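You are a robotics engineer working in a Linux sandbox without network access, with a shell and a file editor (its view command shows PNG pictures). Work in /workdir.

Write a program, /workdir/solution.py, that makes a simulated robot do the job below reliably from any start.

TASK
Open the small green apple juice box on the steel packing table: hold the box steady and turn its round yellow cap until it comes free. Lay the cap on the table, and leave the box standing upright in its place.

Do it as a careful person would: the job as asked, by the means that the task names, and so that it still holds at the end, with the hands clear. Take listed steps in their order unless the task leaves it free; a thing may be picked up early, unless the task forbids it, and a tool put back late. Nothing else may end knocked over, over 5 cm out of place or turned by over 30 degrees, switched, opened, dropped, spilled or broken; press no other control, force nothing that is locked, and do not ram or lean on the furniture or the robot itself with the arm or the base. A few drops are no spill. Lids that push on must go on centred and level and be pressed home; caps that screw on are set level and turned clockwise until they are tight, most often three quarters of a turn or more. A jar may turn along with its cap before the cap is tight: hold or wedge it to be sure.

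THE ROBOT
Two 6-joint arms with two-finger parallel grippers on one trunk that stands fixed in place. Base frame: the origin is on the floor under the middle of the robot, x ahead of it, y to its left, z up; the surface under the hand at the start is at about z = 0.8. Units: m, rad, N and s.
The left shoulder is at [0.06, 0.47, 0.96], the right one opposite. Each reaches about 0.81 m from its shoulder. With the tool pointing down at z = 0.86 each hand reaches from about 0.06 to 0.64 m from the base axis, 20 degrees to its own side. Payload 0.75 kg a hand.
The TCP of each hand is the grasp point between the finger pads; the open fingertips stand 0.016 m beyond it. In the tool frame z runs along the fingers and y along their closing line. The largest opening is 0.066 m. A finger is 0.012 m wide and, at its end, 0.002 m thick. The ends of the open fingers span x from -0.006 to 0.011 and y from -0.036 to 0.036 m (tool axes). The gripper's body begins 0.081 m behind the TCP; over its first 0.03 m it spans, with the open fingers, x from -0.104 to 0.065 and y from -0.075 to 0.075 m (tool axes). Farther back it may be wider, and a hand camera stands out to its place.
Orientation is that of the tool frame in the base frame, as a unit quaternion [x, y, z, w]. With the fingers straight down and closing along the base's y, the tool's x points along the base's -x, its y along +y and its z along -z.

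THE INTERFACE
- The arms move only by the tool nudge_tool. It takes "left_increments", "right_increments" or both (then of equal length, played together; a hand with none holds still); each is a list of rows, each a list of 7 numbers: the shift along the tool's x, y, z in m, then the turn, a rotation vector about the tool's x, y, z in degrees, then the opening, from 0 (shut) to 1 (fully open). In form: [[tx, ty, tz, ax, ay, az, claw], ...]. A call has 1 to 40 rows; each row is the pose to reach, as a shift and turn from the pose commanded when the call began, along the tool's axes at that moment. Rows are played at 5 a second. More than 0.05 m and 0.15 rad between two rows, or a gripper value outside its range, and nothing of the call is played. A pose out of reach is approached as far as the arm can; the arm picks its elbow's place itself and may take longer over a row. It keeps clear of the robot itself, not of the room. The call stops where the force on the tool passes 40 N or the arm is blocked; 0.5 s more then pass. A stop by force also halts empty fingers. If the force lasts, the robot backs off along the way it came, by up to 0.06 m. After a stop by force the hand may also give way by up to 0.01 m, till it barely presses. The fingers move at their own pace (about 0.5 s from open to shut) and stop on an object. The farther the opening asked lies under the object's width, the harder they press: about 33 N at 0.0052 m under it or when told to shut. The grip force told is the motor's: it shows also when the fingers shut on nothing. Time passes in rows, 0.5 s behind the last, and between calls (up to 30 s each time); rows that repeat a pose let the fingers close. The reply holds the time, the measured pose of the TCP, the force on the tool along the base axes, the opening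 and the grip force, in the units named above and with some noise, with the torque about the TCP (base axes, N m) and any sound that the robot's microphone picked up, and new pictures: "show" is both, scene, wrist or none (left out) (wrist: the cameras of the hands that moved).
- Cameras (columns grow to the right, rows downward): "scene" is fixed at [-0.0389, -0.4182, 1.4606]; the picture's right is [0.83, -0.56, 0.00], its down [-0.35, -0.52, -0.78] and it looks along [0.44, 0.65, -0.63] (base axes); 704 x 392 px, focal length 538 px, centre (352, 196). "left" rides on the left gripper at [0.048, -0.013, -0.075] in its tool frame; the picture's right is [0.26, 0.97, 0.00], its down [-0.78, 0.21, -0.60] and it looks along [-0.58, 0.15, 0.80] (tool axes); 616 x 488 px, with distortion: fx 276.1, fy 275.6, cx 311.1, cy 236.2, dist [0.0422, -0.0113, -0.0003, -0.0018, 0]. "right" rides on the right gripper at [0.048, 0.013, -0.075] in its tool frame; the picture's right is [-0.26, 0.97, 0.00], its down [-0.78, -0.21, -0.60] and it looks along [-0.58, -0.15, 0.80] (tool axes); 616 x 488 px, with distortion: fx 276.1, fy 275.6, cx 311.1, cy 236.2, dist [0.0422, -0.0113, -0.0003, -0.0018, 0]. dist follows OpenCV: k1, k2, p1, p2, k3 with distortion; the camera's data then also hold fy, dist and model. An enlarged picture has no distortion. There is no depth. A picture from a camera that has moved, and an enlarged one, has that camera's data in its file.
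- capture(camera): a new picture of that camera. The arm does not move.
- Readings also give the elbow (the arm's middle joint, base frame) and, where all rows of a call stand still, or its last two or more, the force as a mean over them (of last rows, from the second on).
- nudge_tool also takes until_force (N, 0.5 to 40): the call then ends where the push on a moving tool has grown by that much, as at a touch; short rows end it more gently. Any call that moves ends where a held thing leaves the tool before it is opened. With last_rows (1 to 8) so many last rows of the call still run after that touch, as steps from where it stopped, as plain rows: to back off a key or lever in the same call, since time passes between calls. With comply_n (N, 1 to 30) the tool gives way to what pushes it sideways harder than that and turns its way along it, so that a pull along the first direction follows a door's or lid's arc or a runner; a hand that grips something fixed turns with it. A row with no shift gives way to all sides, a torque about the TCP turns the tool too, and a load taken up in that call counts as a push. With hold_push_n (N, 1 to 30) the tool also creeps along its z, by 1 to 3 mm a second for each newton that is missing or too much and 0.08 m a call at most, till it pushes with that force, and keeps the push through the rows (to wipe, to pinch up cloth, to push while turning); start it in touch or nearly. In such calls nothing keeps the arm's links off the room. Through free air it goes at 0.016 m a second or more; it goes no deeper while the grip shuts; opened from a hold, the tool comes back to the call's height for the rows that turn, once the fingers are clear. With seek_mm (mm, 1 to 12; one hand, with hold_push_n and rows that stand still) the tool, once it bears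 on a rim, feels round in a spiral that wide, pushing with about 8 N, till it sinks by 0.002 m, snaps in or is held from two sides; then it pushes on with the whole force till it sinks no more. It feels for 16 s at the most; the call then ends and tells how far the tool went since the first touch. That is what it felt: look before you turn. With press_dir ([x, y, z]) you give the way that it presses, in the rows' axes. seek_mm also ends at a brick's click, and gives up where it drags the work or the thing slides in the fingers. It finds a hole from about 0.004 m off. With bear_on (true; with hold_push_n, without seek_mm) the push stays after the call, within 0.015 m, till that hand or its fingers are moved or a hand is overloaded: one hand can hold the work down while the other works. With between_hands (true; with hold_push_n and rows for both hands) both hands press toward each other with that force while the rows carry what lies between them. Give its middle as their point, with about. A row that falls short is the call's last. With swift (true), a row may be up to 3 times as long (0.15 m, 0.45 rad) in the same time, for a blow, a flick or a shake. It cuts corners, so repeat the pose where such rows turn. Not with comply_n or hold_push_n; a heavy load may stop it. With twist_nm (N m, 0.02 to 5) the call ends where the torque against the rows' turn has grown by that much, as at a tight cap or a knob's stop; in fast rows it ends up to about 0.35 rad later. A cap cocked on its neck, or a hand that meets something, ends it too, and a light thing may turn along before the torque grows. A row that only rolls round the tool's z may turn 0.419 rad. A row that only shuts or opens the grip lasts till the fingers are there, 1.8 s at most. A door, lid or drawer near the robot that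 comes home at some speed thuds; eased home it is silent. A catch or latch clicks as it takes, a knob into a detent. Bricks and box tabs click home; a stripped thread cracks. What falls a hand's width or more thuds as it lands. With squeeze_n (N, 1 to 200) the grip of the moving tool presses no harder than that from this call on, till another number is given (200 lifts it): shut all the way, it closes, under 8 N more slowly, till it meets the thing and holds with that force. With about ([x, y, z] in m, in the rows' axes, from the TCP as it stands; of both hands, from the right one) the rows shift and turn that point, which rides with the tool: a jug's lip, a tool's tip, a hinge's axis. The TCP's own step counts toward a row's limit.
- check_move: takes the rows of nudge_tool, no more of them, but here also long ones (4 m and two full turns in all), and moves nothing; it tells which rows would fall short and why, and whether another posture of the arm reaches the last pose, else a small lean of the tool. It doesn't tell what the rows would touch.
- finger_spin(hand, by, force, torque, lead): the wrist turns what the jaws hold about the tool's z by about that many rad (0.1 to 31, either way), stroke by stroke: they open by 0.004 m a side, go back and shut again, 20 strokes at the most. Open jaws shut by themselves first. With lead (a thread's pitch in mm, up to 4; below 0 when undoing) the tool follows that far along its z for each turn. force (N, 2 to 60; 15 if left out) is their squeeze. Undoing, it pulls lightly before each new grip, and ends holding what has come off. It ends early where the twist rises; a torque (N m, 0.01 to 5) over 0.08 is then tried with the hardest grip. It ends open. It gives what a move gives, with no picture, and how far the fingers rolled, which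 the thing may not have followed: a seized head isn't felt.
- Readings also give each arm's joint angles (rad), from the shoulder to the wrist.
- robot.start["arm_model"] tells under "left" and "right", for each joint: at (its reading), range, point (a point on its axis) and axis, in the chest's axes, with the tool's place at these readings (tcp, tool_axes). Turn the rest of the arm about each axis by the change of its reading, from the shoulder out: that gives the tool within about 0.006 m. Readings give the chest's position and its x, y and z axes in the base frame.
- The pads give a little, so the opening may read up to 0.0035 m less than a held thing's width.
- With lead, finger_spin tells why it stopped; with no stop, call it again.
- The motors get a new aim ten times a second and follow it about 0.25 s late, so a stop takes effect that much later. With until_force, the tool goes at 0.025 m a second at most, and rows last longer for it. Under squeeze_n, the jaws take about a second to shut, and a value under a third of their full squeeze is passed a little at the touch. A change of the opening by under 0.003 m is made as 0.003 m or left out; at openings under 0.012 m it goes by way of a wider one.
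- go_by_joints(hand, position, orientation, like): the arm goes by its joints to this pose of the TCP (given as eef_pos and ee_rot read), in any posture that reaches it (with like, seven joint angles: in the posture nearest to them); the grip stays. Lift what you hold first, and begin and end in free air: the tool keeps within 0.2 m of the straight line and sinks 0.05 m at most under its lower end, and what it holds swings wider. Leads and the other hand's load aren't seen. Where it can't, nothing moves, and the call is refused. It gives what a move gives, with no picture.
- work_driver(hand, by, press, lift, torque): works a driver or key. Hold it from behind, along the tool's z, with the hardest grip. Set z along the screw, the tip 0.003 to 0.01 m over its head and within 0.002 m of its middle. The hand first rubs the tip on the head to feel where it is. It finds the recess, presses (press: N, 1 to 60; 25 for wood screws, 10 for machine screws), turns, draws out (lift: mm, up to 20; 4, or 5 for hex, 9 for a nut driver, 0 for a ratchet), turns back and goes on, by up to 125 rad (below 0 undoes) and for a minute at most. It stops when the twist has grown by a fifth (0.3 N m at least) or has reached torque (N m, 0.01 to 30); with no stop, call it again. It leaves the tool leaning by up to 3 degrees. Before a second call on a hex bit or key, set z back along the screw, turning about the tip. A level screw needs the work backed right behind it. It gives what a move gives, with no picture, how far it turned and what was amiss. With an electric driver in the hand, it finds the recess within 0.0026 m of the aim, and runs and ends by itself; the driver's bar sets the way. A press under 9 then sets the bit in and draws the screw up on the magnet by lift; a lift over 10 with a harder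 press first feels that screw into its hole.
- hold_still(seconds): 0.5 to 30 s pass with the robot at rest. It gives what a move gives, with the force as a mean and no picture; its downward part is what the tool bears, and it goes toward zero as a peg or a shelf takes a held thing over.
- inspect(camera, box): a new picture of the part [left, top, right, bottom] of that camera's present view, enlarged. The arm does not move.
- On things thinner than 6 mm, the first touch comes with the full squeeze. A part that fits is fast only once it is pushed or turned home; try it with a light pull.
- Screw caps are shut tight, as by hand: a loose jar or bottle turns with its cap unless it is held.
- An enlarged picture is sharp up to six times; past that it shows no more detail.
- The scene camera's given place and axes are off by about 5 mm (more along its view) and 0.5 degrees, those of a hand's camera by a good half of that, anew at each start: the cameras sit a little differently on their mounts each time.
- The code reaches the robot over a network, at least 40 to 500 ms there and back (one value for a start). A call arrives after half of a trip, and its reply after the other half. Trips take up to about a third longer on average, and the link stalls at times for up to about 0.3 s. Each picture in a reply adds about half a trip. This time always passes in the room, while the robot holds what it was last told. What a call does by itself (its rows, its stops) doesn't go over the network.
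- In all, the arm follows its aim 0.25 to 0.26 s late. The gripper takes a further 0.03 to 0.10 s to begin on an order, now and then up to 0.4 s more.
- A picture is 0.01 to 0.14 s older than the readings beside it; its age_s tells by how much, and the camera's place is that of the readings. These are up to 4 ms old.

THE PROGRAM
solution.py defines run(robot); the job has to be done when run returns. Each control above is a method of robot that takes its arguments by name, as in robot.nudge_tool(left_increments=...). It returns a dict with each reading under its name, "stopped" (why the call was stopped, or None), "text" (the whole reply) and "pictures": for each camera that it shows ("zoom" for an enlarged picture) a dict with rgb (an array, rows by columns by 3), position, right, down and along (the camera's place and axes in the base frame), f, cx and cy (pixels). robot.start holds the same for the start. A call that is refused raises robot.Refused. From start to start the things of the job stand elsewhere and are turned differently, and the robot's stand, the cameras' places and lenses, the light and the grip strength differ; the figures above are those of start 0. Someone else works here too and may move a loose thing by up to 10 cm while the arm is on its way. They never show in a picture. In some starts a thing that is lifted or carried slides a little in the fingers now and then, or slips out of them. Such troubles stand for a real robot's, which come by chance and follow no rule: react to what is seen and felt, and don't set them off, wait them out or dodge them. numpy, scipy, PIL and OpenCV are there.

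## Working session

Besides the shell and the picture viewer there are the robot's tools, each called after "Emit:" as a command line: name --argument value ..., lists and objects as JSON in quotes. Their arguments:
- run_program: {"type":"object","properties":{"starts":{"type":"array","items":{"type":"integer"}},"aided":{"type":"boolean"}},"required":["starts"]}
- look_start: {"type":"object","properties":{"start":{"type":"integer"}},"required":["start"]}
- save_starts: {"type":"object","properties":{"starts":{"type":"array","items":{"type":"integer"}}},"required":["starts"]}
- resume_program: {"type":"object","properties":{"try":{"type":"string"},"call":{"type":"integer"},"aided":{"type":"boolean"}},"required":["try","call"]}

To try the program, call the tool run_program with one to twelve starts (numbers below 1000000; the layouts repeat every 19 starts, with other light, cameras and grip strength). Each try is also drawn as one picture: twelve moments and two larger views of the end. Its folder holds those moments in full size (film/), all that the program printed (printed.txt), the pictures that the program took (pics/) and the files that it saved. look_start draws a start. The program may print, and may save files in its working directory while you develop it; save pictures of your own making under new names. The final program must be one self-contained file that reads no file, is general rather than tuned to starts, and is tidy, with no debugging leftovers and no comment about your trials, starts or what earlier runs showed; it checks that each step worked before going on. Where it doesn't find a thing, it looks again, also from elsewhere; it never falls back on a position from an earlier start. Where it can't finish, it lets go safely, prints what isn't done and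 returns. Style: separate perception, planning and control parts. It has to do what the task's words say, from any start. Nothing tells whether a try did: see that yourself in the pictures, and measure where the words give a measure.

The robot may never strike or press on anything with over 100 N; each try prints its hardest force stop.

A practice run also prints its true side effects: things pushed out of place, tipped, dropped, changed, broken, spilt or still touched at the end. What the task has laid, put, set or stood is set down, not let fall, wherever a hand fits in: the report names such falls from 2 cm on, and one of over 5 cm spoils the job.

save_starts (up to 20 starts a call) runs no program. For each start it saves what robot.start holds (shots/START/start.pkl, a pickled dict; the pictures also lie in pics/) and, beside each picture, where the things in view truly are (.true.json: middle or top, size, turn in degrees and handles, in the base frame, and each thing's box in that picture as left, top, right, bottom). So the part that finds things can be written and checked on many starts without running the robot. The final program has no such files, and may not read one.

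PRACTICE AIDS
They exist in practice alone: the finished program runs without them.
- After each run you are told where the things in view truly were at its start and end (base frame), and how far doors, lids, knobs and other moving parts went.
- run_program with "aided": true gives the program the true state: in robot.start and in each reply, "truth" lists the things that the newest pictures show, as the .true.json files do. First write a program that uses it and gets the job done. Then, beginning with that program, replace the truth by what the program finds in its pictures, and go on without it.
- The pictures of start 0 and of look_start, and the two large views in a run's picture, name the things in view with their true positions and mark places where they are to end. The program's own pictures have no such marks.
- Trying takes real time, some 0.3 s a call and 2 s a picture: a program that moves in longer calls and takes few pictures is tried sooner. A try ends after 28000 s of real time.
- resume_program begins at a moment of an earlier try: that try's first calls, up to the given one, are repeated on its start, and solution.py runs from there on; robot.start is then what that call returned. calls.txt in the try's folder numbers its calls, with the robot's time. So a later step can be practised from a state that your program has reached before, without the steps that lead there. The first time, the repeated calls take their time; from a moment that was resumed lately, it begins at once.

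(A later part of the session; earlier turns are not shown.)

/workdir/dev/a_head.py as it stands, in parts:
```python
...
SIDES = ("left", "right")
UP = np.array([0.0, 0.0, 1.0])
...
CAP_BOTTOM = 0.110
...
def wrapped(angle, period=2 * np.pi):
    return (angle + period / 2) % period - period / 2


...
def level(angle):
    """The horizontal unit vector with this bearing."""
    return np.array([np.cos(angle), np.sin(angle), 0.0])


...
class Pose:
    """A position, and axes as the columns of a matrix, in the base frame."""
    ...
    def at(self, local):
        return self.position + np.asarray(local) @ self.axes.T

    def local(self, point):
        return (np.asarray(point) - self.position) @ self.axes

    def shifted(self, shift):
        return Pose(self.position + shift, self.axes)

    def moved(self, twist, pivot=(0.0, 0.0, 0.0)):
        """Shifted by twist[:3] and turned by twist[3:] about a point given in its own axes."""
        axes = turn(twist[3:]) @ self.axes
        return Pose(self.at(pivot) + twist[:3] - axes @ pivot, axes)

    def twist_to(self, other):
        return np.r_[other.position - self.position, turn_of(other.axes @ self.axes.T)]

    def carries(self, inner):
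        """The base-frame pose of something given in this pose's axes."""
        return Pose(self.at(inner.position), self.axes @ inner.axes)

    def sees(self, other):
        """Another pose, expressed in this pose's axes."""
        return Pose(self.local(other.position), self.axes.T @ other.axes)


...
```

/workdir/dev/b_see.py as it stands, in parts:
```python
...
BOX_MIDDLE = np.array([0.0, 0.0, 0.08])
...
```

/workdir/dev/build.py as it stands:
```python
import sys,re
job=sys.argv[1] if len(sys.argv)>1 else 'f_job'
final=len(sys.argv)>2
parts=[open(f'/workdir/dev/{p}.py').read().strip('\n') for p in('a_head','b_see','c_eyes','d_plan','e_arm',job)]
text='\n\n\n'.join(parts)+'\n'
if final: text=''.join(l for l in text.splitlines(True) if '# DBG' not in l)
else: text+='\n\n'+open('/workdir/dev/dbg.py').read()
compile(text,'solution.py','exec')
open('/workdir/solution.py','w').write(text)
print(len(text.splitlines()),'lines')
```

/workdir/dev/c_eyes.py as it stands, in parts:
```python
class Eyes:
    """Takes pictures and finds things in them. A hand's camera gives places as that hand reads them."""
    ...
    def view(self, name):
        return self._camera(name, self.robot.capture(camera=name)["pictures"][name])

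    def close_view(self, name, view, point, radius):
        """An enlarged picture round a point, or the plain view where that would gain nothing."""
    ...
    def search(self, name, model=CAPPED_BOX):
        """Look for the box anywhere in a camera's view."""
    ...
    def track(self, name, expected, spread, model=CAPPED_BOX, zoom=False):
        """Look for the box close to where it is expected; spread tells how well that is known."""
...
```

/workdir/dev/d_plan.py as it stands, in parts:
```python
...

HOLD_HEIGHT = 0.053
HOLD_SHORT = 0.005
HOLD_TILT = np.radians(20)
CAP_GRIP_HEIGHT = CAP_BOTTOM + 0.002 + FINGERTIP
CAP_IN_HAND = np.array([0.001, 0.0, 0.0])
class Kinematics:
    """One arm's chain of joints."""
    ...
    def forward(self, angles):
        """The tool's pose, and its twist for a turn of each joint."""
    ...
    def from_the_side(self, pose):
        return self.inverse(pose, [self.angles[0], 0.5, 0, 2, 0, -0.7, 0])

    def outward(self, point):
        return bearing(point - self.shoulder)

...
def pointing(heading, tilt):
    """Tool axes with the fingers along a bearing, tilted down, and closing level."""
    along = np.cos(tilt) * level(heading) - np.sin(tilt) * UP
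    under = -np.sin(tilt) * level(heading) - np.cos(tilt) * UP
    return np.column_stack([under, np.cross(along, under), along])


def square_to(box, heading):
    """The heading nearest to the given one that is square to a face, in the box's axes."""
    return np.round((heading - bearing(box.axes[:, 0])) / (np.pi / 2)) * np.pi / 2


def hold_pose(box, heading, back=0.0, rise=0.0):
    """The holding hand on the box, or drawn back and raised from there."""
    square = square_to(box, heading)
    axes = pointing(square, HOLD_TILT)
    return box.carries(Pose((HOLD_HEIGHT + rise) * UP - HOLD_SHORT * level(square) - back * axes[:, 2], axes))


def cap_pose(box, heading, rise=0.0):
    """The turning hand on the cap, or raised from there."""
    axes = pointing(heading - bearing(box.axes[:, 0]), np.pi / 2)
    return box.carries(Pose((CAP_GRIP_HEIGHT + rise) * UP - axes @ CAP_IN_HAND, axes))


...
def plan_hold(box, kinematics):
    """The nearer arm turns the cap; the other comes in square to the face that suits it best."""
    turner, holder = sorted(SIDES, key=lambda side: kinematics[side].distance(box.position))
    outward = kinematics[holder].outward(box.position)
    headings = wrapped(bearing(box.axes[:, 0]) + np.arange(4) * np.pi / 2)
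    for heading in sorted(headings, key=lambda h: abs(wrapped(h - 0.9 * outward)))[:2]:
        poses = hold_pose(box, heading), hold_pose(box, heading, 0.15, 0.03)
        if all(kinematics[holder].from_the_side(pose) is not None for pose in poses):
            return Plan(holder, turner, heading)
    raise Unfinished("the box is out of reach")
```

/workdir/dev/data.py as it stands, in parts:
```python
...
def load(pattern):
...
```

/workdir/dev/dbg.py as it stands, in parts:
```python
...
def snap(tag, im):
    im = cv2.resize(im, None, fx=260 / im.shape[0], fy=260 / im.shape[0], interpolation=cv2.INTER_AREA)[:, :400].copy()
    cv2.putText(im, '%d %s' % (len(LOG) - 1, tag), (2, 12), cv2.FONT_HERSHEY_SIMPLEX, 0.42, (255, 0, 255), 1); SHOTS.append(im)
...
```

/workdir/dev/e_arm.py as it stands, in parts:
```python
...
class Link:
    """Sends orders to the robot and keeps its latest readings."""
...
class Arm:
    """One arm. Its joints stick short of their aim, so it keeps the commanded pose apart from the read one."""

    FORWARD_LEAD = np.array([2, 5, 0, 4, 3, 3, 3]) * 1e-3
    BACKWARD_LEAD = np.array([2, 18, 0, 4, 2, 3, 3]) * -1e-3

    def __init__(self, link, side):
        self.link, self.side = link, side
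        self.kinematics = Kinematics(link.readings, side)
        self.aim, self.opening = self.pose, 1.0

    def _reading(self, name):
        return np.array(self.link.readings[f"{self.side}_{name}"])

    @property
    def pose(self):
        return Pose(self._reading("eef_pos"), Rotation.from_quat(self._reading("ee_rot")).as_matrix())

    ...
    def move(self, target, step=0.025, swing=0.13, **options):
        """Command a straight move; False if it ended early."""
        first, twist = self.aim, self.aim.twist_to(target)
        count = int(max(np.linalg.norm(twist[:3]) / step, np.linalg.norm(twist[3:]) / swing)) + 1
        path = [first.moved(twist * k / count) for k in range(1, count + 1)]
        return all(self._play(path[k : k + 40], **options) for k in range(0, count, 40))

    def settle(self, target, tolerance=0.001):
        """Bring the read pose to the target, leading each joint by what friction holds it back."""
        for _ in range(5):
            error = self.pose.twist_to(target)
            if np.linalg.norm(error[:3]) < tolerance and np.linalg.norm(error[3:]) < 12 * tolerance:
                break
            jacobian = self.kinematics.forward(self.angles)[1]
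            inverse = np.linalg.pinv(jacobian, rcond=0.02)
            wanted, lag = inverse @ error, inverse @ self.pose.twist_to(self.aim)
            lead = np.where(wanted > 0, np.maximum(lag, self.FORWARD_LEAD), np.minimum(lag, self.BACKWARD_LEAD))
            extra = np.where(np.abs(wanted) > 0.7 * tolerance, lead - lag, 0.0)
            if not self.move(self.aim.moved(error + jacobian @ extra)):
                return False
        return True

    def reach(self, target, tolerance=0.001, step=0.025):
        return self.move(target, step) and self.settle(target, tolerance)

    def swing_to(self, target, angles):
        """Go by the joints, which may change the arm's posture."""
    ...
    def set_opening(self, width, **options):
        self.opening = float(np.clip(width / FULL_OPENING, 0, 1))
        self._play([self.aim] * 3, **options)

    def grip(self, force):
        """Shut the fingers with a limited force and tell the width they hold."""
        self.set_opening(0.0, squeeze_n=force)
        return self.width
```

View /workdir/runs/005_start0/sheet.png

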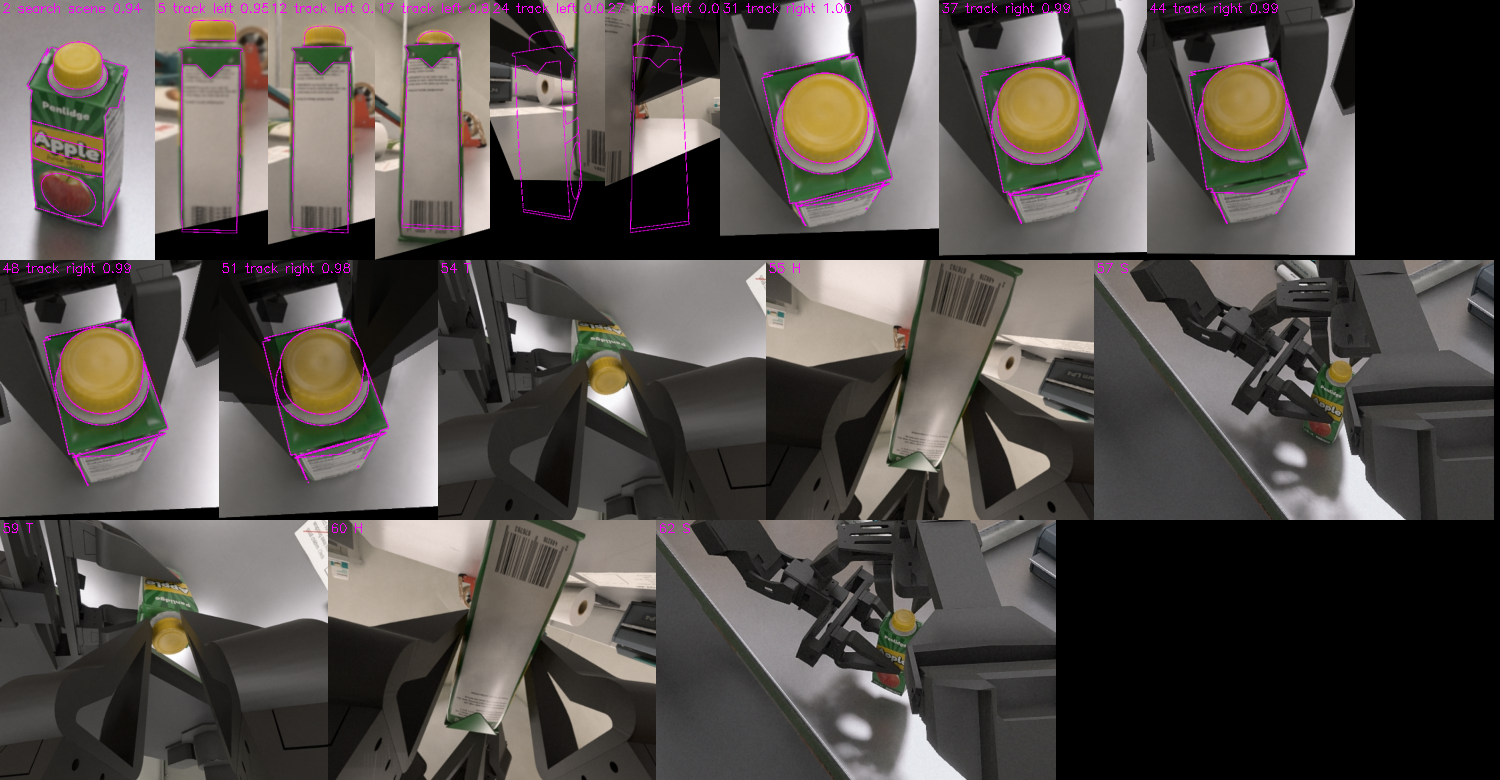

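```bash
cd /workdir; cat > dev/t_stiff.py <<'E'
import sys,pickle
exec(open('dev/a_head.py').read()+open('dev/d_plan.py').read())
np.set_printoptions(precision=2,suppress=True,linewidth=200)
for run in('004_start0','004_start12'):
    L=pickle.load(open(f'runs/{run}/log.pkl','rb')); st=L[0][1]
    K={h:Kinematics(st,h) for h in SIDES}; D={h:[] for h in SIDES}
    for tag,rep in L:
        if tag in('fric','still'):
            h,p,R=rep['cmd']; q=np.array(rep[h+'_joint angles']); tool,J=K[h].forward(q)
            m=Pose(np.array(rep[h+'_eef_pos']),Rotation.from_quat(rep[h+'_ee_rot']).as_matrix())
            lag=np.linalg.pinv(J)@m.twist_to(Pose(p,R)); tau=J.T@np.r_[rep[h+'_wrist_force'],rep[h+'_moment']]
            D[h].append((lag,tau))
    for h in SIDES:
        lag,tau=np.array(D[h]).transpose(1,0,2); print(run,h)
        for j in(0,1,3,4,5,6):
            a,b=np.polyfit(lag[:,j],tau[:,j],1); r=tau[:,j]-a*lag[:,j]-b
            print('  j',j,'K %.1f zero at lag %.1f mrad res %.3f'%(a,-b/a*1e3,r.std()),'lag range',np.array([lag[:,j].min(),lag[:,j].max()])*1e3,'tau',np.array([tau[:,j].min(),tau[:,j].max()]))
E
OMP_NUM_THREADS=1 timeout 300 python3 dev/t_stiff.py
```

```text
004_start0 left
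  j 0 K -43.7 zero at lag 1.2 mrad res 0.471 lag range [-9.01  1.78] tau [-0.8   1.31]
  j 1 K -131.5 zero at lag 110.7 mrad res 1.008 lag range [ 81.   127.11] tau [-1.81  4.01]
  j 3 K -205.0 zero at lag 141.7 mrad res 1.624 lag range [131.08 150.25] tau [-3.08  3.73]
  j 4 K -0.0 zero at lag 1198.0 mrad res 0.049 lag range [ 548.28 1495.89] tau [-0.1   0.14]
  j 5 K -30.8 zero at lag -391.4 mrad res 0.767 lag range [-411.91 -381.15] tau [-1.49  1.87]
  j 6 K 0.1 zero at lag -857.7 mrad res 0.052 lag range [-1500.16  -551.9 ] tau [-0.11  0.13]
004_start0 right
  j 0 K -77.0 zero at lag -1.2 mrad res 0.291 lag range [-4.81  3.15] tau [-0.71  0.95]
  j 1 K 42.0 zero at lag -23.6 mrad res 1.986 lag range [-39.02   3.79] tau [-3.33  3.84]
  j 3 K -205.4 zero at lag 23.7 mrad res 3.639 lag range [ 4.24 27.67] tau [-7.44  7.7 ]
  j 4 K -17.2 zero at lag 7.7 mrad res 0.124 lag range [-3.36 10.37] tau [-0.25  0.5 ]
  j 5 K -188.7 zero at lag -2.8 mrad res 2.561 lag range [-18.93   1.56] tau [-6.09  5.41]
  j 6 K -2.0 zero at lag -4.3 mrad res 0.032 lag range [-8.79  5.47] tau [-0.09  0.06]
004_start12 left
  j 0 K -31.6 zero at lag 0.6 mrad res 0.271 lag range [-4.59  4.13] tau [-0.67  0.5 ]
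  j 1 K -15.8 zero at lag 5.1 mrad res 1.230 lag range [-36.3    9.55] tau [-2.03  3.25]
  j 3 K -423.2 zero at lag 1.8 mrad res 1.874 lag range [-12.34  10.04] tau [-3.73  6.08]
  j 4 K -30.6 zero at lag 2.8 mrad res 0.126 lag range [-6.52  8.19] tau [-0.28  0.33]
  j 5 K -65.0 zero at lag 5.6 mrad res 1.731 lag range [-12.27   7.96] tau [-2.5   3.47]
  j 6 K -4.5 zero at lag -1.9 mrad res 0.031 lag range [-7.05  6.23] tau [-0.07  0.09]
004_start12 right
  j 0 K -152.4 zero at lag -2.0 mrad res 0.396 lag range [-3.21  4.17] tau [-1.2   0.87]
  j 1 K -156.4 zero at lag 1.5 mrad res 0.514 lag range [-22.82  11.31] tau [-2.7   3.84]
  j 3 K -236.3 zero at lag 2.4 mrad res 0.893 lag range [-8.74  9.83] tau [-2.73  2.67]
  j 4 K -3.1 zero at lag -1.1 mrad res 0.088 lag range [-26.14  32.59] tau [-0.22  0.23]
  j 5 K 15.3 zero at lag 7.3 mrad res 0.289 lag range [-2.88 12.64] tau [-0.8   0.31]
  j 6 K -1.7 zero at lag -9.1 mrad res 0.069 lag range [-35.83  28.15] tau [-0.13  0.11]
```

```bash
cd /workdir; cat > dev/m2.py <<'E'
SIDE_SPREAD = np.array([0.03, 0.03, 0.03, 0.04, 0.04, 0.1])
TOP_SPREAD = np.array([0.03, 0.03, 0.03, 0.05, 0.05, 0.2])
def run(robot):
    link = Link(robot); arms = {s: Arm(link, s) for s in SIDES}; eyes = Eyes(robot, arms)
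    box = eyes.search("scene")
    plan = plan_hold(box, {s: arms[s].kinematics for s in SIDES}); print(plan)
    H, T = arms[plan.holder], arms[plan.turner]
    look = hold_pose(box, plan.heading, 0.15, 0.03)
    H.swing_to(look, H.kinematics.from_the_side(look)); H.settle(look, 0.004)
    seen = eyes.track(H.side, box, SIDE_SPREAD)
    for back, rise in ((0.09, 0.01), (0.05, 0.0), (0.0, 0.0)):
        H.reach(hold_pose(seen, plan.heading, back, rise), 0.002 if back == 0 else 0.003)
        if back: seen = eyes.track(H.side, seen, SIDE_SPREAD) or seen
        print('box in hand', H.pose.local(seen.at(HOLD_HEIGHT * UP)) * 1e3)
    H.move(H.pose)
    print('grip', H.grip(20))
    H.move(H.pose.shifted(-0.006 * UP))
    out = T.kinematics.outward(box.position)
    h = out + np.clip(wrapped(plan.heading + np.pi - out), -1.7, 1.7) - 1.05
    hover = cap_pose(box, h, 0.045)
    T.move(hover.shifted(0.05 * UP - 0.08 * level(out)))
    T.reach(hover, 0.003)
    top = eyes.track(T.side, box, TOP_SPREAD, zoom=True)
    T.reach(cap_pose(top, h, 0.015), 0.002)
    top = eyes.track(T.side, top, TOP_SPREAD, zoom=True) or top
    for k in range(7):
        T.settle(cap_pose(top, h, 0.0))
        print('cap in hand', T.pose.local(top.at(CAP_BOTTOM * UP)) * 1e3)
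        T.move(T.pose.shifted(0.004 * UP))
        print('grip', T.grip(30))
        a = T.aim
        for d in ([0.05, 0.1, 0.15, 0.2, 0.3, 0.5, 1.0, 2.1] if k == 0 else [0.3, 2.1]):
            T.move(a.moved(np.r_[0, 0, 0.001 * d, -d * a.axes[:, 2]], CAP_IN_HAND), swing=0.14)
            print('   roll lag', np.degrees(T.pose.sees(T.aim).twist_to(Pose(np.zeros(3), np.eye(3)))[3:]), 'H', H.pose.position * 1e3, H.width)
        eyes.track(T.side, top, TOP_SPREAD, zoom=True)
        T.set_opening(0.045)
        T.move(a)
        top = eyes.track(T.side, top, TOP_SPREAD, zoom=True) or top
    v = eyes.view('scene'); snap('S', eyes.close_view('scene', v, box.at(BOX_MIDDLE), 0.16).rgb)
    T.settle(cap_pose(top, h, 0.0)); T.grip(20)
    T.move(T.pose.shifted(0.03 * UP), step=0.005)
    snap('T', eyes.view(T.side).rgb); snap('H', eyes.view(H.side).rgb)
    v = eyes.view('scene'); snap('S', eyes.close_view('scene', v, box.at(BOX_MIDDLE), 0.16).rgb)
E
sed -i "s/extra = \[l for l in rep\['text'\].split('\\\\n') if not l.startswith((/extra = [l for l in rep['text'].split('\\\\n') if 'joints allow' not in l and not l.startswith((/" dev/dbg.py; grep -n "extra =" dev/dbg.py; python3 dev/build.py m2
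```

```text
19:                extra = [l for l in rep['text'].split('\n') if 'joints allow' not in l and not l.startswith(('time', 'left_', 'right_', 'chest', 'truth'))]
789 lines
```

Emit:
run_program --starts '[0]' --aided true

```text
start 0: the program ran to its end; ended at 144 s after 124 calls; force stops 7, the hardest at 40 N; side effects: juice is still touched; picture: runs/006_start0/film.png
truly, at the start (base frame, m): juice box middle [0.319, -0.011, 0.859], turned -63.0 degrees; lid middle [0.319, -0.011, 0.916], turned -63.0 degrees; void slip middle [0.51, -0.17, 0.8], its own corners [[0.468, -0.11, 0.8], [0.477, -0.235, 0.8], [0.552, -0.23, 0.8], [0.543, -0.105, 0.8]], 100% lying open; tare key middle [0.517, 0.17, 0.841], slid to -0.0 (shut 0.0, open 0.002); rubber stamp middle [0.51, 0.07, 0.839], turned -90.0 degrees; marker pen middle [0.472, 0.25, 0.809], turned -90.0 degrees; label roll middle [0.58, -0.15, 0.838], turned -90.0 degrees; packing slip middle [0.52, -0.03, 0.8], turned -90.0 degrees; print key middle [0.677, -0.045, 0.89], slid to -0.0 (shut 0.0, open 0.002); nut bag middle [0.6, -0.33, 0.815]
truly, at the end (base frame, m): juice box middle [0.332, 0.016, 0.861], turned -55.0 degrees; lid middle [0.322, 0.041, 0.911], turned -55.0 degrees; rubber stamp middle [0.51, 0.07, 0.839], turned -90.0 degrees; packing slip middle [0.52, -0.03, 0.8], turned -90.0 degrees; void slip middle [0.51, -0.17, 0.8], its own corners [[0.468, -0.11, 0.8], [0.477, -0.235, 0.8], [0.552, -0.23, 0.8], [0.543, -0.105, 0.8]], 100% lying open; marker pen middle [0.472, 0.25, 0.809], turned -90.0 degrees; label roll middle [0.58, -0.15, 0.838], turned -90.0 degrees; print key middle [0.677, -0.045, 0.89], slid to -0.0 (shut 0.0, open 0.002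); label printer middle [0.727, -0.01, 0.844], turned -90.0 degrees; parcel scale middle [0.638, 0.25, 0.826], turned -90.0 degrees; ink pad middle [0.715, -0.185, 0.808], turned -90.0 degrees; label roll middle [0.762, -0.01, 0.847], turned -90.0 degrees; printer lid middle [0.763, -0.01, 0.903], turned to -0.0 degrees (shut 0.0, open 100.0); nut bag middle [0.6, -0.33, 0.815]
truly, parts that move: tare key slides from 0 (shut) to 2 (open) mm: -0 at the start, -0 to -0 on the way, -0 at the end; print key slides from 0 (shut) to 2 (open) mm: -0 at the start, -0 to -0 on the way, -0 at the end; printer lid turns from 0 (shut) to 100 (open) degrees: -0 at the start, -0 to -0 on the way, -0 at the end
 -5.8 -12.3  -4.9] M[0.07, -0.17, 0.04] w0.0 g24 q6 0.10 stops so far: 6, the hardest at 40 N
      TRUTH juice box [0.33, 0.014, 0.86] yaw -56.0 tilt 29 lid [0.32, 0.039, 0.911] yaw -56.0 tilt 29
grip 0.0
   #108 t127.5 nudge r n3  p[342.2 -10.1 932.4] F[-10.5 -20.9  -7.6] M[0.38, -0.11, 0.02] w0.0 g24 q6 -0.20 stops so far: 6, the hardest at 40 N
   roll lag [-0.4  0.7  0.1] H [336.5   9.4 851.7] 0.0372
   #109 t130.7 nudge r n13  p[343.9 -11.7 930.4] F[ 4.7  5.2 -0.3] M[0.21, 0.41, -0.33] w0.0 g24 q6 -1.98 stops so far: 6, the hardest at 40 N
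      TRUTH juice box [0.328, 0.013, 0.86] yaw -57.0 tilt 28 lid [0.318, 0.038, 0.911] yaw -57.0 tilt 28
   roll lag [-0.8 -0.3  1.7] H [334.1   8.  851.7] 0.0372
      TRUTH juice box [0.328, 0.013, 0.86] yaw -57.0 tilt 28 lid [0.317, 0.038, 0.911] yaw -57.0 tilt 28
track right #111: mid [321.4  26.  882.1] yaw 119.2 lean [-0.7  9.3] match 0.01 moved [ 6.7 10.6  0.2] deg [-3.7  4.3  2.1]
   #112 t133.0 nudge r n3  p[344.4 -11.9 930.8] F[-2.2 -5.9 -1.7] M[0.13, 0.07, 0.0] w44.8 g0 q6 -1.98 stops so far: 6, the hardest at 40 N
      TRUTH juice box [0.328, 0.012, 0.86] yaw -57.0 tilt 28 lid [0.318, 0.038, 0.911] yaw -57.0 tilt 28
   #113 t137.1 nudge r n17  p[342.4 -10.7 933.8] F[4.3 8.  3.1] M[-0.21, 0.24, 0.05] w44.5 g0 q6 0.09 stops so far: 6, the hardest at 40 N
      TRUTH juice box [0.329, 0.013, 0.861] yaw -56.0 tilt 29 lid [0.319, 0.038, 0.911] yaw -56.0 tilt 29
      TRUTH juice box [0.329, 0.013, 0.861] yaw -56.0 tilt 29 lid [0.319, 0.039, 0.911] yaw -56.0 tilt 29
track right #115: mid [323.3  21.  888.6] yaw 127.7 lean [-7.3  5.5] match 0.21 moved [8.6 5.6 6.7] deg [-1.  -1.4 11.3]
   #118 t139.0 nudge r n2  p[345.5  -7.  932.6] F[-2.3 -4.8 -1.4] M[0.35, -0.17, 0.04] w44.8 g0 q6 0.10 stops so far: 7, the hardest at 40 N | stopped in row 2 (right hand): the force on the tool passed its limit at 40 N (the readings are from after the stop) (hand on the other arm); the commanded pose is now the measured one
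      TRUTH juice box [0.332, 0.016, 0.86] yaw -55.0 tilt 29 lid [0.322, 0.042, 0.91] yaw -55.0 tilt 29
   #119 t141.4 nudge r n3 {'squeeze_n': 20} p[344.7  -6.5 932.6] F[-2.8 -6.3 -2.5] M[0.17, 0.01, 0.05] w0.0 g25 q6 0.10 stops so far: 7, the hardest at 40 N
      TRUTH juice box [0.332, 0.016, 0.861] yaw -55.0 tilt 29 lid [0.322, 0.041, 0.911] yaw -55.0 tilt 29
   #120 t143.4 nudge r n7  p[343.4  -6.8 966. ] F[-11.8 -22.5  -6.6] M[0.26, -0.27, 0.01] w0.0 g24 q6 0.08 stops so far: 7, the hardest at 40 N
```

```bash
cd /workdir; cut -c1-290 runs/006_start0/printed.txt | sed -n 16,62p
```

```text
box in hand [-2.6  1.2 53.3]
   #12 t12.0 nudge l n2  p[318.1   3.5 851.5] F[-4.2 10.8  5.1] M[-0.39, -0.2, -0.06] w66.0 g0 q6 0.05 
   #13 t12.8 nudge l n1  p[318.6  -2.3 855.1] F[-4.5 10.4  4.6] M[-0.42, -0.2, -0.04] w66.0 g0 q6 0.04 
box in hand [-3.2  1.2  4.2]
   #14 t13.5 nudge l n1  p[318.5  -2.5 853.8] F[ 1.9 -2.5  4.6] M[-0.08, -0.04, -0.03] w66.0 g0 q6 0.04 
   #15 t15.9 nudge l n3 {'squeeze_n': 20} p[317.1  -1.7 852.2] F[ 2.1 -4.8  4.7] M[0.44, 0.21, 0.09] w37.1 g19 q6 0.04 
      TRUTH juice box [0.318, -0.011, 0.859] yaw -63.0 tilt 0 lid [0.317, -0.011, 0.916] yaw -63.0 tilt 0
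grip 0.0371
   #16 t16.6 nudge l n1  p[317.4  -2.  852. ] F[-0.2  5.2 13.1] M[0.51, 0.21, -0.03] w37.1 g20 q6 0.04 
      TRUTH juice box [0.318, -0.012, 0.859] yaw -63.0 tilt 0 lid [0.318, -0.012, 0.916] yaw -63.0 tilt 0
   #17 t18.8 nudge r n8  p[ 284.1  -77.5 1025.7] F[ -6.8 -12.5  -3.5] M[-0.37, 0.17, -0.04] w66.0 g0 q6 0.05 
   #18 t20.2 nudge r n4  p[324.1  -5.6 974.6] F[-14.  -25.2  -7.8] M[0.29, -0.2, 0.0] w66.0 g0 q6 0.04 
track right #20: mid [321.7 -17.7 878.7] yaw 115.4 lean [0.2 1.1] match 0.99 moved [ -2.  -11.3  -1.3] deg [-1.1  0.3 -3. ]
   #21 t21.6 nudge r n2  p[326.7 -15.8 942. ] F[13.2 17.9 12.1] M[0.11, 0.45, 0.07] w65.7 g0 q6 0.03 
   #22 t22.4 nudge r n1  p[325.2 -16.6 941.7] F[17.3 20.2  8.1] M[0.04, 0.58, -0.09] w65.6 g0 q6 0.04 
   #23 t23.2 nudge r n1  p[324.2 -17.9 941.1] F[15.2 19.7  4.4] M[0.0, 0.47, -0.04] w65.5 g0 q6 0.04 
      TRUTH juice box [0.318, -0.012, 0.859] yaw -63.0 tilt 0 lid [0.317, -0.013, 0.916] yaw -63.0 tilt 0
   #24 t23.9 nudge r n1  p[323.1 -18.3 941.7] F[ -7.6 -24.   -5.1] M[0.42, 0.07, -0.06] w65.3 g0 q6 0.03 
   #25 t24.7 nudge r n1  p[323.6 -17.9 941.8] F[-10.  -30.1  -3.6] M[0.33, 0.23, 0.15] w64.9 g0 q6 0.03 
      TRUTH juice box [0.318, -0.012, 0.859] yaw -63.0 tilt 0 lid [0.318, -0.012, 0.916] yaw -63.0 tilt 0
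   #26 t25.5 nudge r n1  p[323.8 -17.2 941.2] F[ -7.3 -24.8  -2.1] M[-0.12, 0.1, 0.26] w64.8 g0 q6 0.03 
track right #28: mid [321.8 -16.9 877.8] yaw 115.4 lean [1.2 1.4] match 0.98 moved [ 0.1  0.8 -0.9] deg [-0.3  1.  -0.1]
   #29 t26.8 nudge r n1  p[327.3 -15.2 937.6] F[ 4.8 -2.  13.6] M[0.45, 0.35, 0.34] w65.2 g0 q6 0.02 
      TRUTH juice box [0.319, -0.012, 0.859] yaw -62.0 tilt 1 lid [0.32, -0.011, 0.916] yaw -62.0 tilt 1
   #30 t27.6 nudge r n1  p[331.4 -16.9 928.9] F[ 5.8 -1.4 15.9] M[0.82, 0.78, 0.28] w64.9 g0 q6 0.03 
      TRUTH juice box [0.319, -0.012, 0.859] yaw -62.0 tilt 1 lid [0.319, -0.012, 0.916] yaw -62.0 tilt 1
   #31 t28.4 nudge r n1  p[324.  -18.7 914.8] F[ 7.2 -1.3  8.5] M[0.93, 0.21, 0.04] w65.0 g0 q6 0.02 
      TRUTH juice box [0.318, -0.012, 0.859] yaw -63.0 tilt 0 lid [0.318, -0.012, 0.916] yaw -63.0 tilt 0
   #32 t29.4 nudge r n2  p[323.3 -19.1 914.8] F[14.4  9.7  0.1] M[0.31, 0.52, 0.1] w64.9 g0 q6 0.02 
   #33 t30.3 nudge r n1  p[324.4 -18.2 915.5] F[ -4.2 -24.8 -19.5] M[0.11, -0.18, 0.19] w64.7 g0 q6 0.02 
cap in hand [-1.2  2.8  7.6]
   #34 t31.3 nudge r n2  p[324.7 -19.7 917. ] F[ -8.  -14.7  -5.8] M[0.38, -0.16, -0.01] w66.0 g0 q6 0.02 
   #35 t32.6 nudge r n3 {'squeeze_n': 30} p[321.5 -19.7 917.3] F[-11.3 -19.4  -0.5] M[0.3, -0.17, 0.38] w46.5 g32 q6 0.00 
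      TRUTH juice box [0.318, -0.012, 0.859] yaw -64.0 tilt 1 lid [0.319, -0.011, 0.916] yaw -64.0 tilt 1
grip 0.0465
   #36 t33.4 nudge r n1  p[322.  -20.1 917.4] F[-4.2 -6.5  0.6] M[0.05, 0.06, 0.21] w46.0 g29 q6 -0.03 
      TRUTH juice box [0.319, -0.012, 0.859] yaw -64.0 tilt 1 lid [0.32, -0.011, 0.916] yaw -64.0 tilt 1
   roll lag [ 0.2  0.9 -0.6] H [317.7  -1.9 851.1] 0.0372
   #37 t34.2 nudge r n1  p[322.9 -20.4 917.3] F[-0.4  1.6  5.2] M[-0.47, 0.13, -0.07] w45.6 g29 q6 -0.07 
      TRUTH juice box [0.319, -0.011, 0.859] yaw -64.0 tilt 2 lid [0.321, -0.01, 0.916] yaw -64.0 tilt 2
   roll lag [0.1 0.8 0.1] H [318.2  -1.7 851. ] 0.0372
   #38 t34.9 nudge r n1  p[323.2 -20.5 917.4] F[ -9.6 -15.   -0.1] M[-0.22, 0.23, -0.14] w45.5 g28 q6 -0.11 
   roll lag [0.1 0.8 0.6] H [318.3  -1.7 851.1] 0.0372
   #39 t36.2 nudge r n1  p[325.  -21.4 917.3] F[-2.5 -6.6  2.1] M[-0.04, 0.12, 0.34] w40.1 g30 q6 -0.19 
      TRUTH juice box [0.32, -0.01, 0.86] yaw -66.0 tilt 3 lid [0.322, -0.007, 0.917] yaw -66.0 tilt 3
   roll lag [ 0.3  0.8 -0.9] H [318.9  -1.6 851.3] 0.0375
   #40 t37.5 nudge r n1  p[326.9 -22.7 917.5] F[-2.  -6.3  3.1] M[-0.13, 0.06, 0.18] w37.3 g30 q6 -0.28 
```

View /workdir/runs/006_start0/film.png

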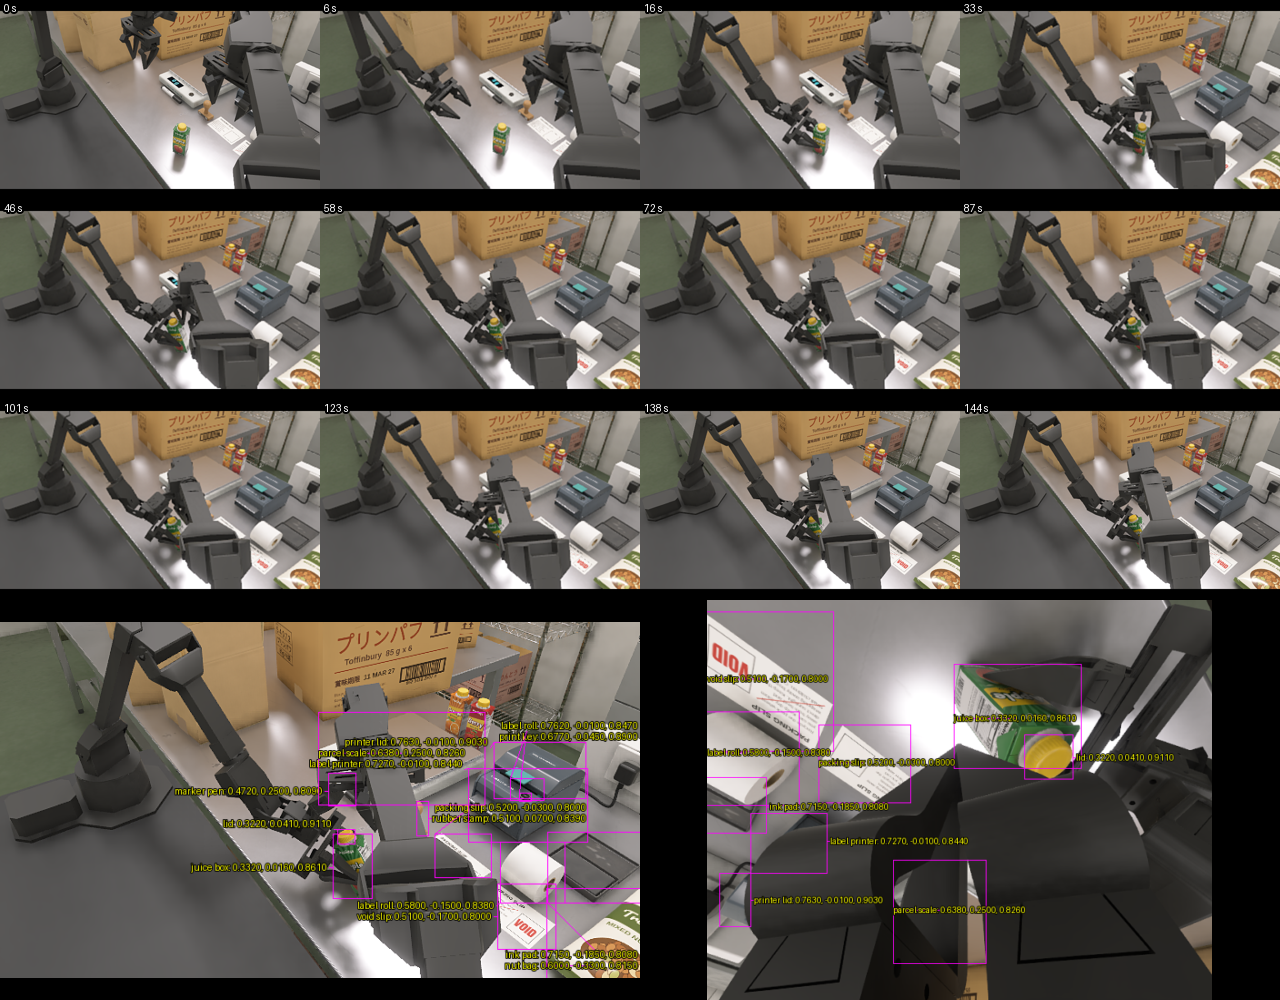

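```bash
cd /workdir; python3 - <<'E'
import re
p='dev/d_plan.py'; s=open(p).read()
s=s.replace("HOLD_HEIGHT = 0.053","HOLD_HEIGHT = 0.070").replace("HOLD_TILT = np.radians(20)","HOLD_TILT = np.radians(6)")
s=s.replace('''def hold_pose(box, heading, back=0.0, rise=0.0):
    """The holding hand on the box, or drawn back and raised from there."""
    square = square_to(box, heading)
    axes = pointing(square, HOLD_TILT)
    return box.carries(Pose((HOLD_HEIGHT + rise) * UP - HOLD_SHORT * level(square) - back * axes[:, 2], axes))
''','''def hold_pose(box, heading, back=0.0):
    """The holding hand on the box, or drawn back from there: higher, and tilted to keep the box in view."""
    square = square_to(box, heading)
    position = (HOLD_HEIGHT + 0.05 * back + 2.5 * back**2) * UP - (HOLD_SHORT + back) * level(square)
    return box.carries(Pose(position, pointing(square, HOLD_TILT + 1.5 * back)))
''').replace("hold_pose(box, heading, 0.15, 0.03)","hold_pose(box, heading, 0.15)")
open(p,'w').write(s)
p='dev/e_arm.py'; s=open(p).read()
s=s.replace('''    BACKWARD_LEAD = np.array([2, 18, 0, 4, 2, 3, 3]) * -1e-3
''','''    BACKWARD_LEAD = np.array([2, 18, 0, 4, 2, 3, 3]) * -1e-3
    MOST_LEAD = 3
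''')
s=s.replace('''            lead = np.where(wanted > 0, np.maximum(lag, self.FORWARD_LEAD), np.minimum(lag, self.BACKWARD_LEAD))
''','''            least = np.where(wanted > 0, self.FORWARD_LEAD, self.BACKWARD_LEAD)
            lead = np.clip(lag, *np.sort([least, self.MOST_LEAD * least], axis=0))
''')
open(p,'w').write(s)
p='dev/m2.py'; s=open(p).read()
s=s.replace("hold_pose(box, plan.heading, 0.15, 0.03)","hold_pose(box, plan.heading, 0.15)").replace("for back, rise in ((0.09, 0.01), (0.05, 0.0), (0.0, 0.0)):","for back in (0.09, 0.05, 0):").replace("plan.heading, back, rise)","plan.heading, back)")
s=s.replace("    T.reach(cap_pose(top, h, 0.015), 0.002)","    T.opening = 0.044 / 0.066\n    T.reach(cap_pose(top, h, 0.015), 0.002)")
s=s.replace("        print('grip', T.grip(30))\n","        print('grip', T.grip(30))\n        if not 0.02 < T.width < 0.03: return\n")
open(p,'w').write(s)
E
python3 dev/build.py m2
```

```text
793 lines
```

Emit:
run_program --starts '[0]' --aided true

```text
start 0: the program ran to its end; ended at 146 s after 134 calls; force stops 0; side effects: juice is still touched; juice/cap is still touched; picture: runs/007_start0/film.png
truly, at the start (base frame, m): juice box middle [0.319, -0.011, 0.859], turned -63.0 degrees; lid middle [0.319, -0.011, 0.916], turned -63.0 degrees; void slip middle [0.51, -0.17, 0.8], its own corners [[0.468, -0.11, 0.8], [0.477, -0.235, 0.8], [0.552, -0.23, 0.8], [0.543, -0.105, 0.8]], 100% lying open; tare key middle [0.517, 0.17, 0.841], slid to -0.0 (shut 0.0, open 0.002); rubber stamp middle [0.51, 0.07, 0.839], turned -90.0 degrees; marker pen middle [0.472, 0.25, 0.809], turned -90.0 degrees; label roll middle [0.58, -0.15, 0.838], turned -90.0 degrees; packing slip middle [0.52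, -0.03, 0.8], turned -90.0 degrees; print key middle [0.677, -0.045, 0.89], slid to -0.0 (shut 0.0, open 0.002); nut bag middle [0.6, -0.33, 0.815]
truly, at the end (base frame, m): juice box middle [0.322, -0.011, 0.859], turned -62.0 degrees; lid middle [0.321, -0.012, 0.946], turned 59.0 degrees; packing slip middle [0.52, -0.03, 0.8], turned -90.0 degrees; void slip middle [0.51, -0.17, 0.8], its own corners [[0.468, -0.11, 0.8], [0.477, -0.235, 0.8], [0.552, -0.23, 0.8], [0.543, -0.105, 0.8]], 100% lying open; tare key middle [0.517, 0.17, 0.841], slid to -0.0 (shut 0.0, open 0.002); label roll middle [0.58, -0.15, 0.838], turned -90.0 degrees; marker pen middle [0.472, 0.25, 0.809], turned -90.0 degrees; print key middle [0.677, -0.045, 0.89], slid to -0.0 (shut 0.0, open 0.002); label printer middle [0.727, -0.01, 0.844], turned -90.0 degrees; parcel scale middle [0.638, 0.25, 0.826], turned -90.0 degrees; ink pad middle [0.715, -0.185, 0.808], turned -90.0 degrees; nut bag middle [0.6, -0.33, 0.815]; label roll middle [0.762, -0.01, 0.847], turned -90.0 degrees; printer lid middle [0.763, -0.01, 0.903], turned to -0.0 degrees (shut 0.0, open 100.0)
truly, parts that move: tare key slides from 0 (shut) to 2 (open) mm: -0 at the start, -0 to -0 on the way, -0 at the end; print key slides from 0 (shut) to 2 (open) mm: -0 at the start, -0 to -0 on the way, -0 at the end; printer lid turns from 0 (shut) to 100 (open) degrees: -0 at the start, -0 to -0 on the way, -0 at the end
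 F[-15.7 -27.2  -6.2] M[0.28, -0.29, -0.07] w45.2 g0 q6 0.03 
cap in hand [ 0.8  0.6 18.2]
   #115 t127.5 nudge r n1  p[327.6 -12.2 931.9] F[-14.8 -22.2  -6.4] M[0.43, -0.12, -0.01] w45.2 g0 q6 0.03 
   #116 t128.9 nudge r n3 {'squeeze_n': 30} p[327.6 -12.  931.9] F[-5.3 -8.3  0.2] M[-0.17, 0.24, -0.03] w26.1 g33 q6 0.03 
      TRUTH juice box [0.322, -0.011, 0.859] yaw -62.0 tilt 0 lid [0.322, -0.011, 0.919] yaw -61.0 tilt 0
grip 0.0261
   #117 t130.0 nudge r n3  p[327.6 -11.6 933.5] F[-0.7 -1.   3.3] M[-0.4, 0.19, -0.04] w26.1 g33 q6 -0.27 
      TRUTH juice box [0.322, -0.011, 0.859] yaw -62.0 tilt 0 lid [0.322, -0.01, 0.921] yaw -45.0 tilt 2
   roll lag [0.  0.1 0.4] H [326.   -6.5 872. ] 0.0366
   #118 t133.2 nudge r n13  p[327.2 -11.7 932.7] F[14.6 24.8 11.2] M[-0.28, 0.27, -0.01] w26.1 g33 q6 -2.06 
      TRUTH juice box [0.322, -0.01, 0.859] yaw -62.0 tilt 1 lid [0.324, -0.009, 0.92] yaw 58.0 tilt 9
   roll lag [-0.2  0.1  0.8] H [326.3  -6.3 872. ] 0.0366
      TRUTH juice box [0.322, -0.01, 0.859] yaw -62.0 tilt 0 lid [0.324, -0.009, 0.92] yaw 59.0 tilt 9
track right #120: mid [325.6 -17.8 883.6] yaw 117.6 lean [0.6 8.2] match 0.99 moved [ 1.9 -0.9  2.6] deg [-2.6 -2.9  4.3]
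   #121 t135.9 nudge r n3  p[327.3 -11.6 932.9] F[-3.7 -7.  -1.4] M[0.17, 0.03, 0.03] w45.1 g0 q6 -2.06 
      TRUTH juice box [0.322, -0.01, 0.859] yaw -62.0 tilt 0 lid [0.322, -0.011, 0.919] yaw 58.0 tilt 0
   #122 t139.9 nudge r n17  p[327.3 -11.7 931.2] F[4.8 6.3 4.4] M[-0.41, 0.13, 0.05] w45.1 g0 q6 0.02 
      TRUTH juice box [0.322, -0.011, 0.859] yaw -62.0 tilt 0 lid [0.322, -0.011, 0.919] yaw 58.0 tilt 0
track right #124: mid [324.1 -16.4 880.5] yaw 113.8 lean [3.3 4.8] match 0.99 moved [ 0.5  0.5 -0.5] deg [ 0.7 -0.6  0.4]
   #127 t141.3 nudge r n1  p[327.1 -11.5 921. ] F[15.  29.6  2.7] M[-0.39, 0.09, 0.04] w45.1 g0 q6 0.03 
   #128 t142.1 nudge r n1  p[327.8 -11.2 928.2] F[16.8 28.   3.8] M[-0.39, 0.07, -0.04] w45.1 g0 q6 0.03 
   #129 t144.0 nudge r n3 {'squeeze_n': 20} p[327.8 -11.5 928.8] F[11.4 19.9  0.5] M[-0.26, 0.26, 0.04] w26.3 g20 q6 0.03 
      TRUTH juice box [0.322, -0.011, 0.859] yaw -62.0 tilt 0 lid [0.322, -0.011, 0.919] yaw 59.0 tilt 0
   #130 t145.2 nudge r n3  p[327.2 -12.5 955.1] F[-12.5 -20.9  -7.3] M[0.37, -0.1, 0.04] w26.3 g20 q6 0.03 
      TRUTH juice box [0.322, -0.011, 0.859] yaw -62.0 tilt 0 lid [0.321, -0.012, 0.945] yaw 59.0 tilt 1
      TRUTH juice box [0.322, -0.011, 0.859] yaw -62.0 tilt 0 lid [0.321, -0.012, 0.946] yaw 59.0 tilt 1
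```

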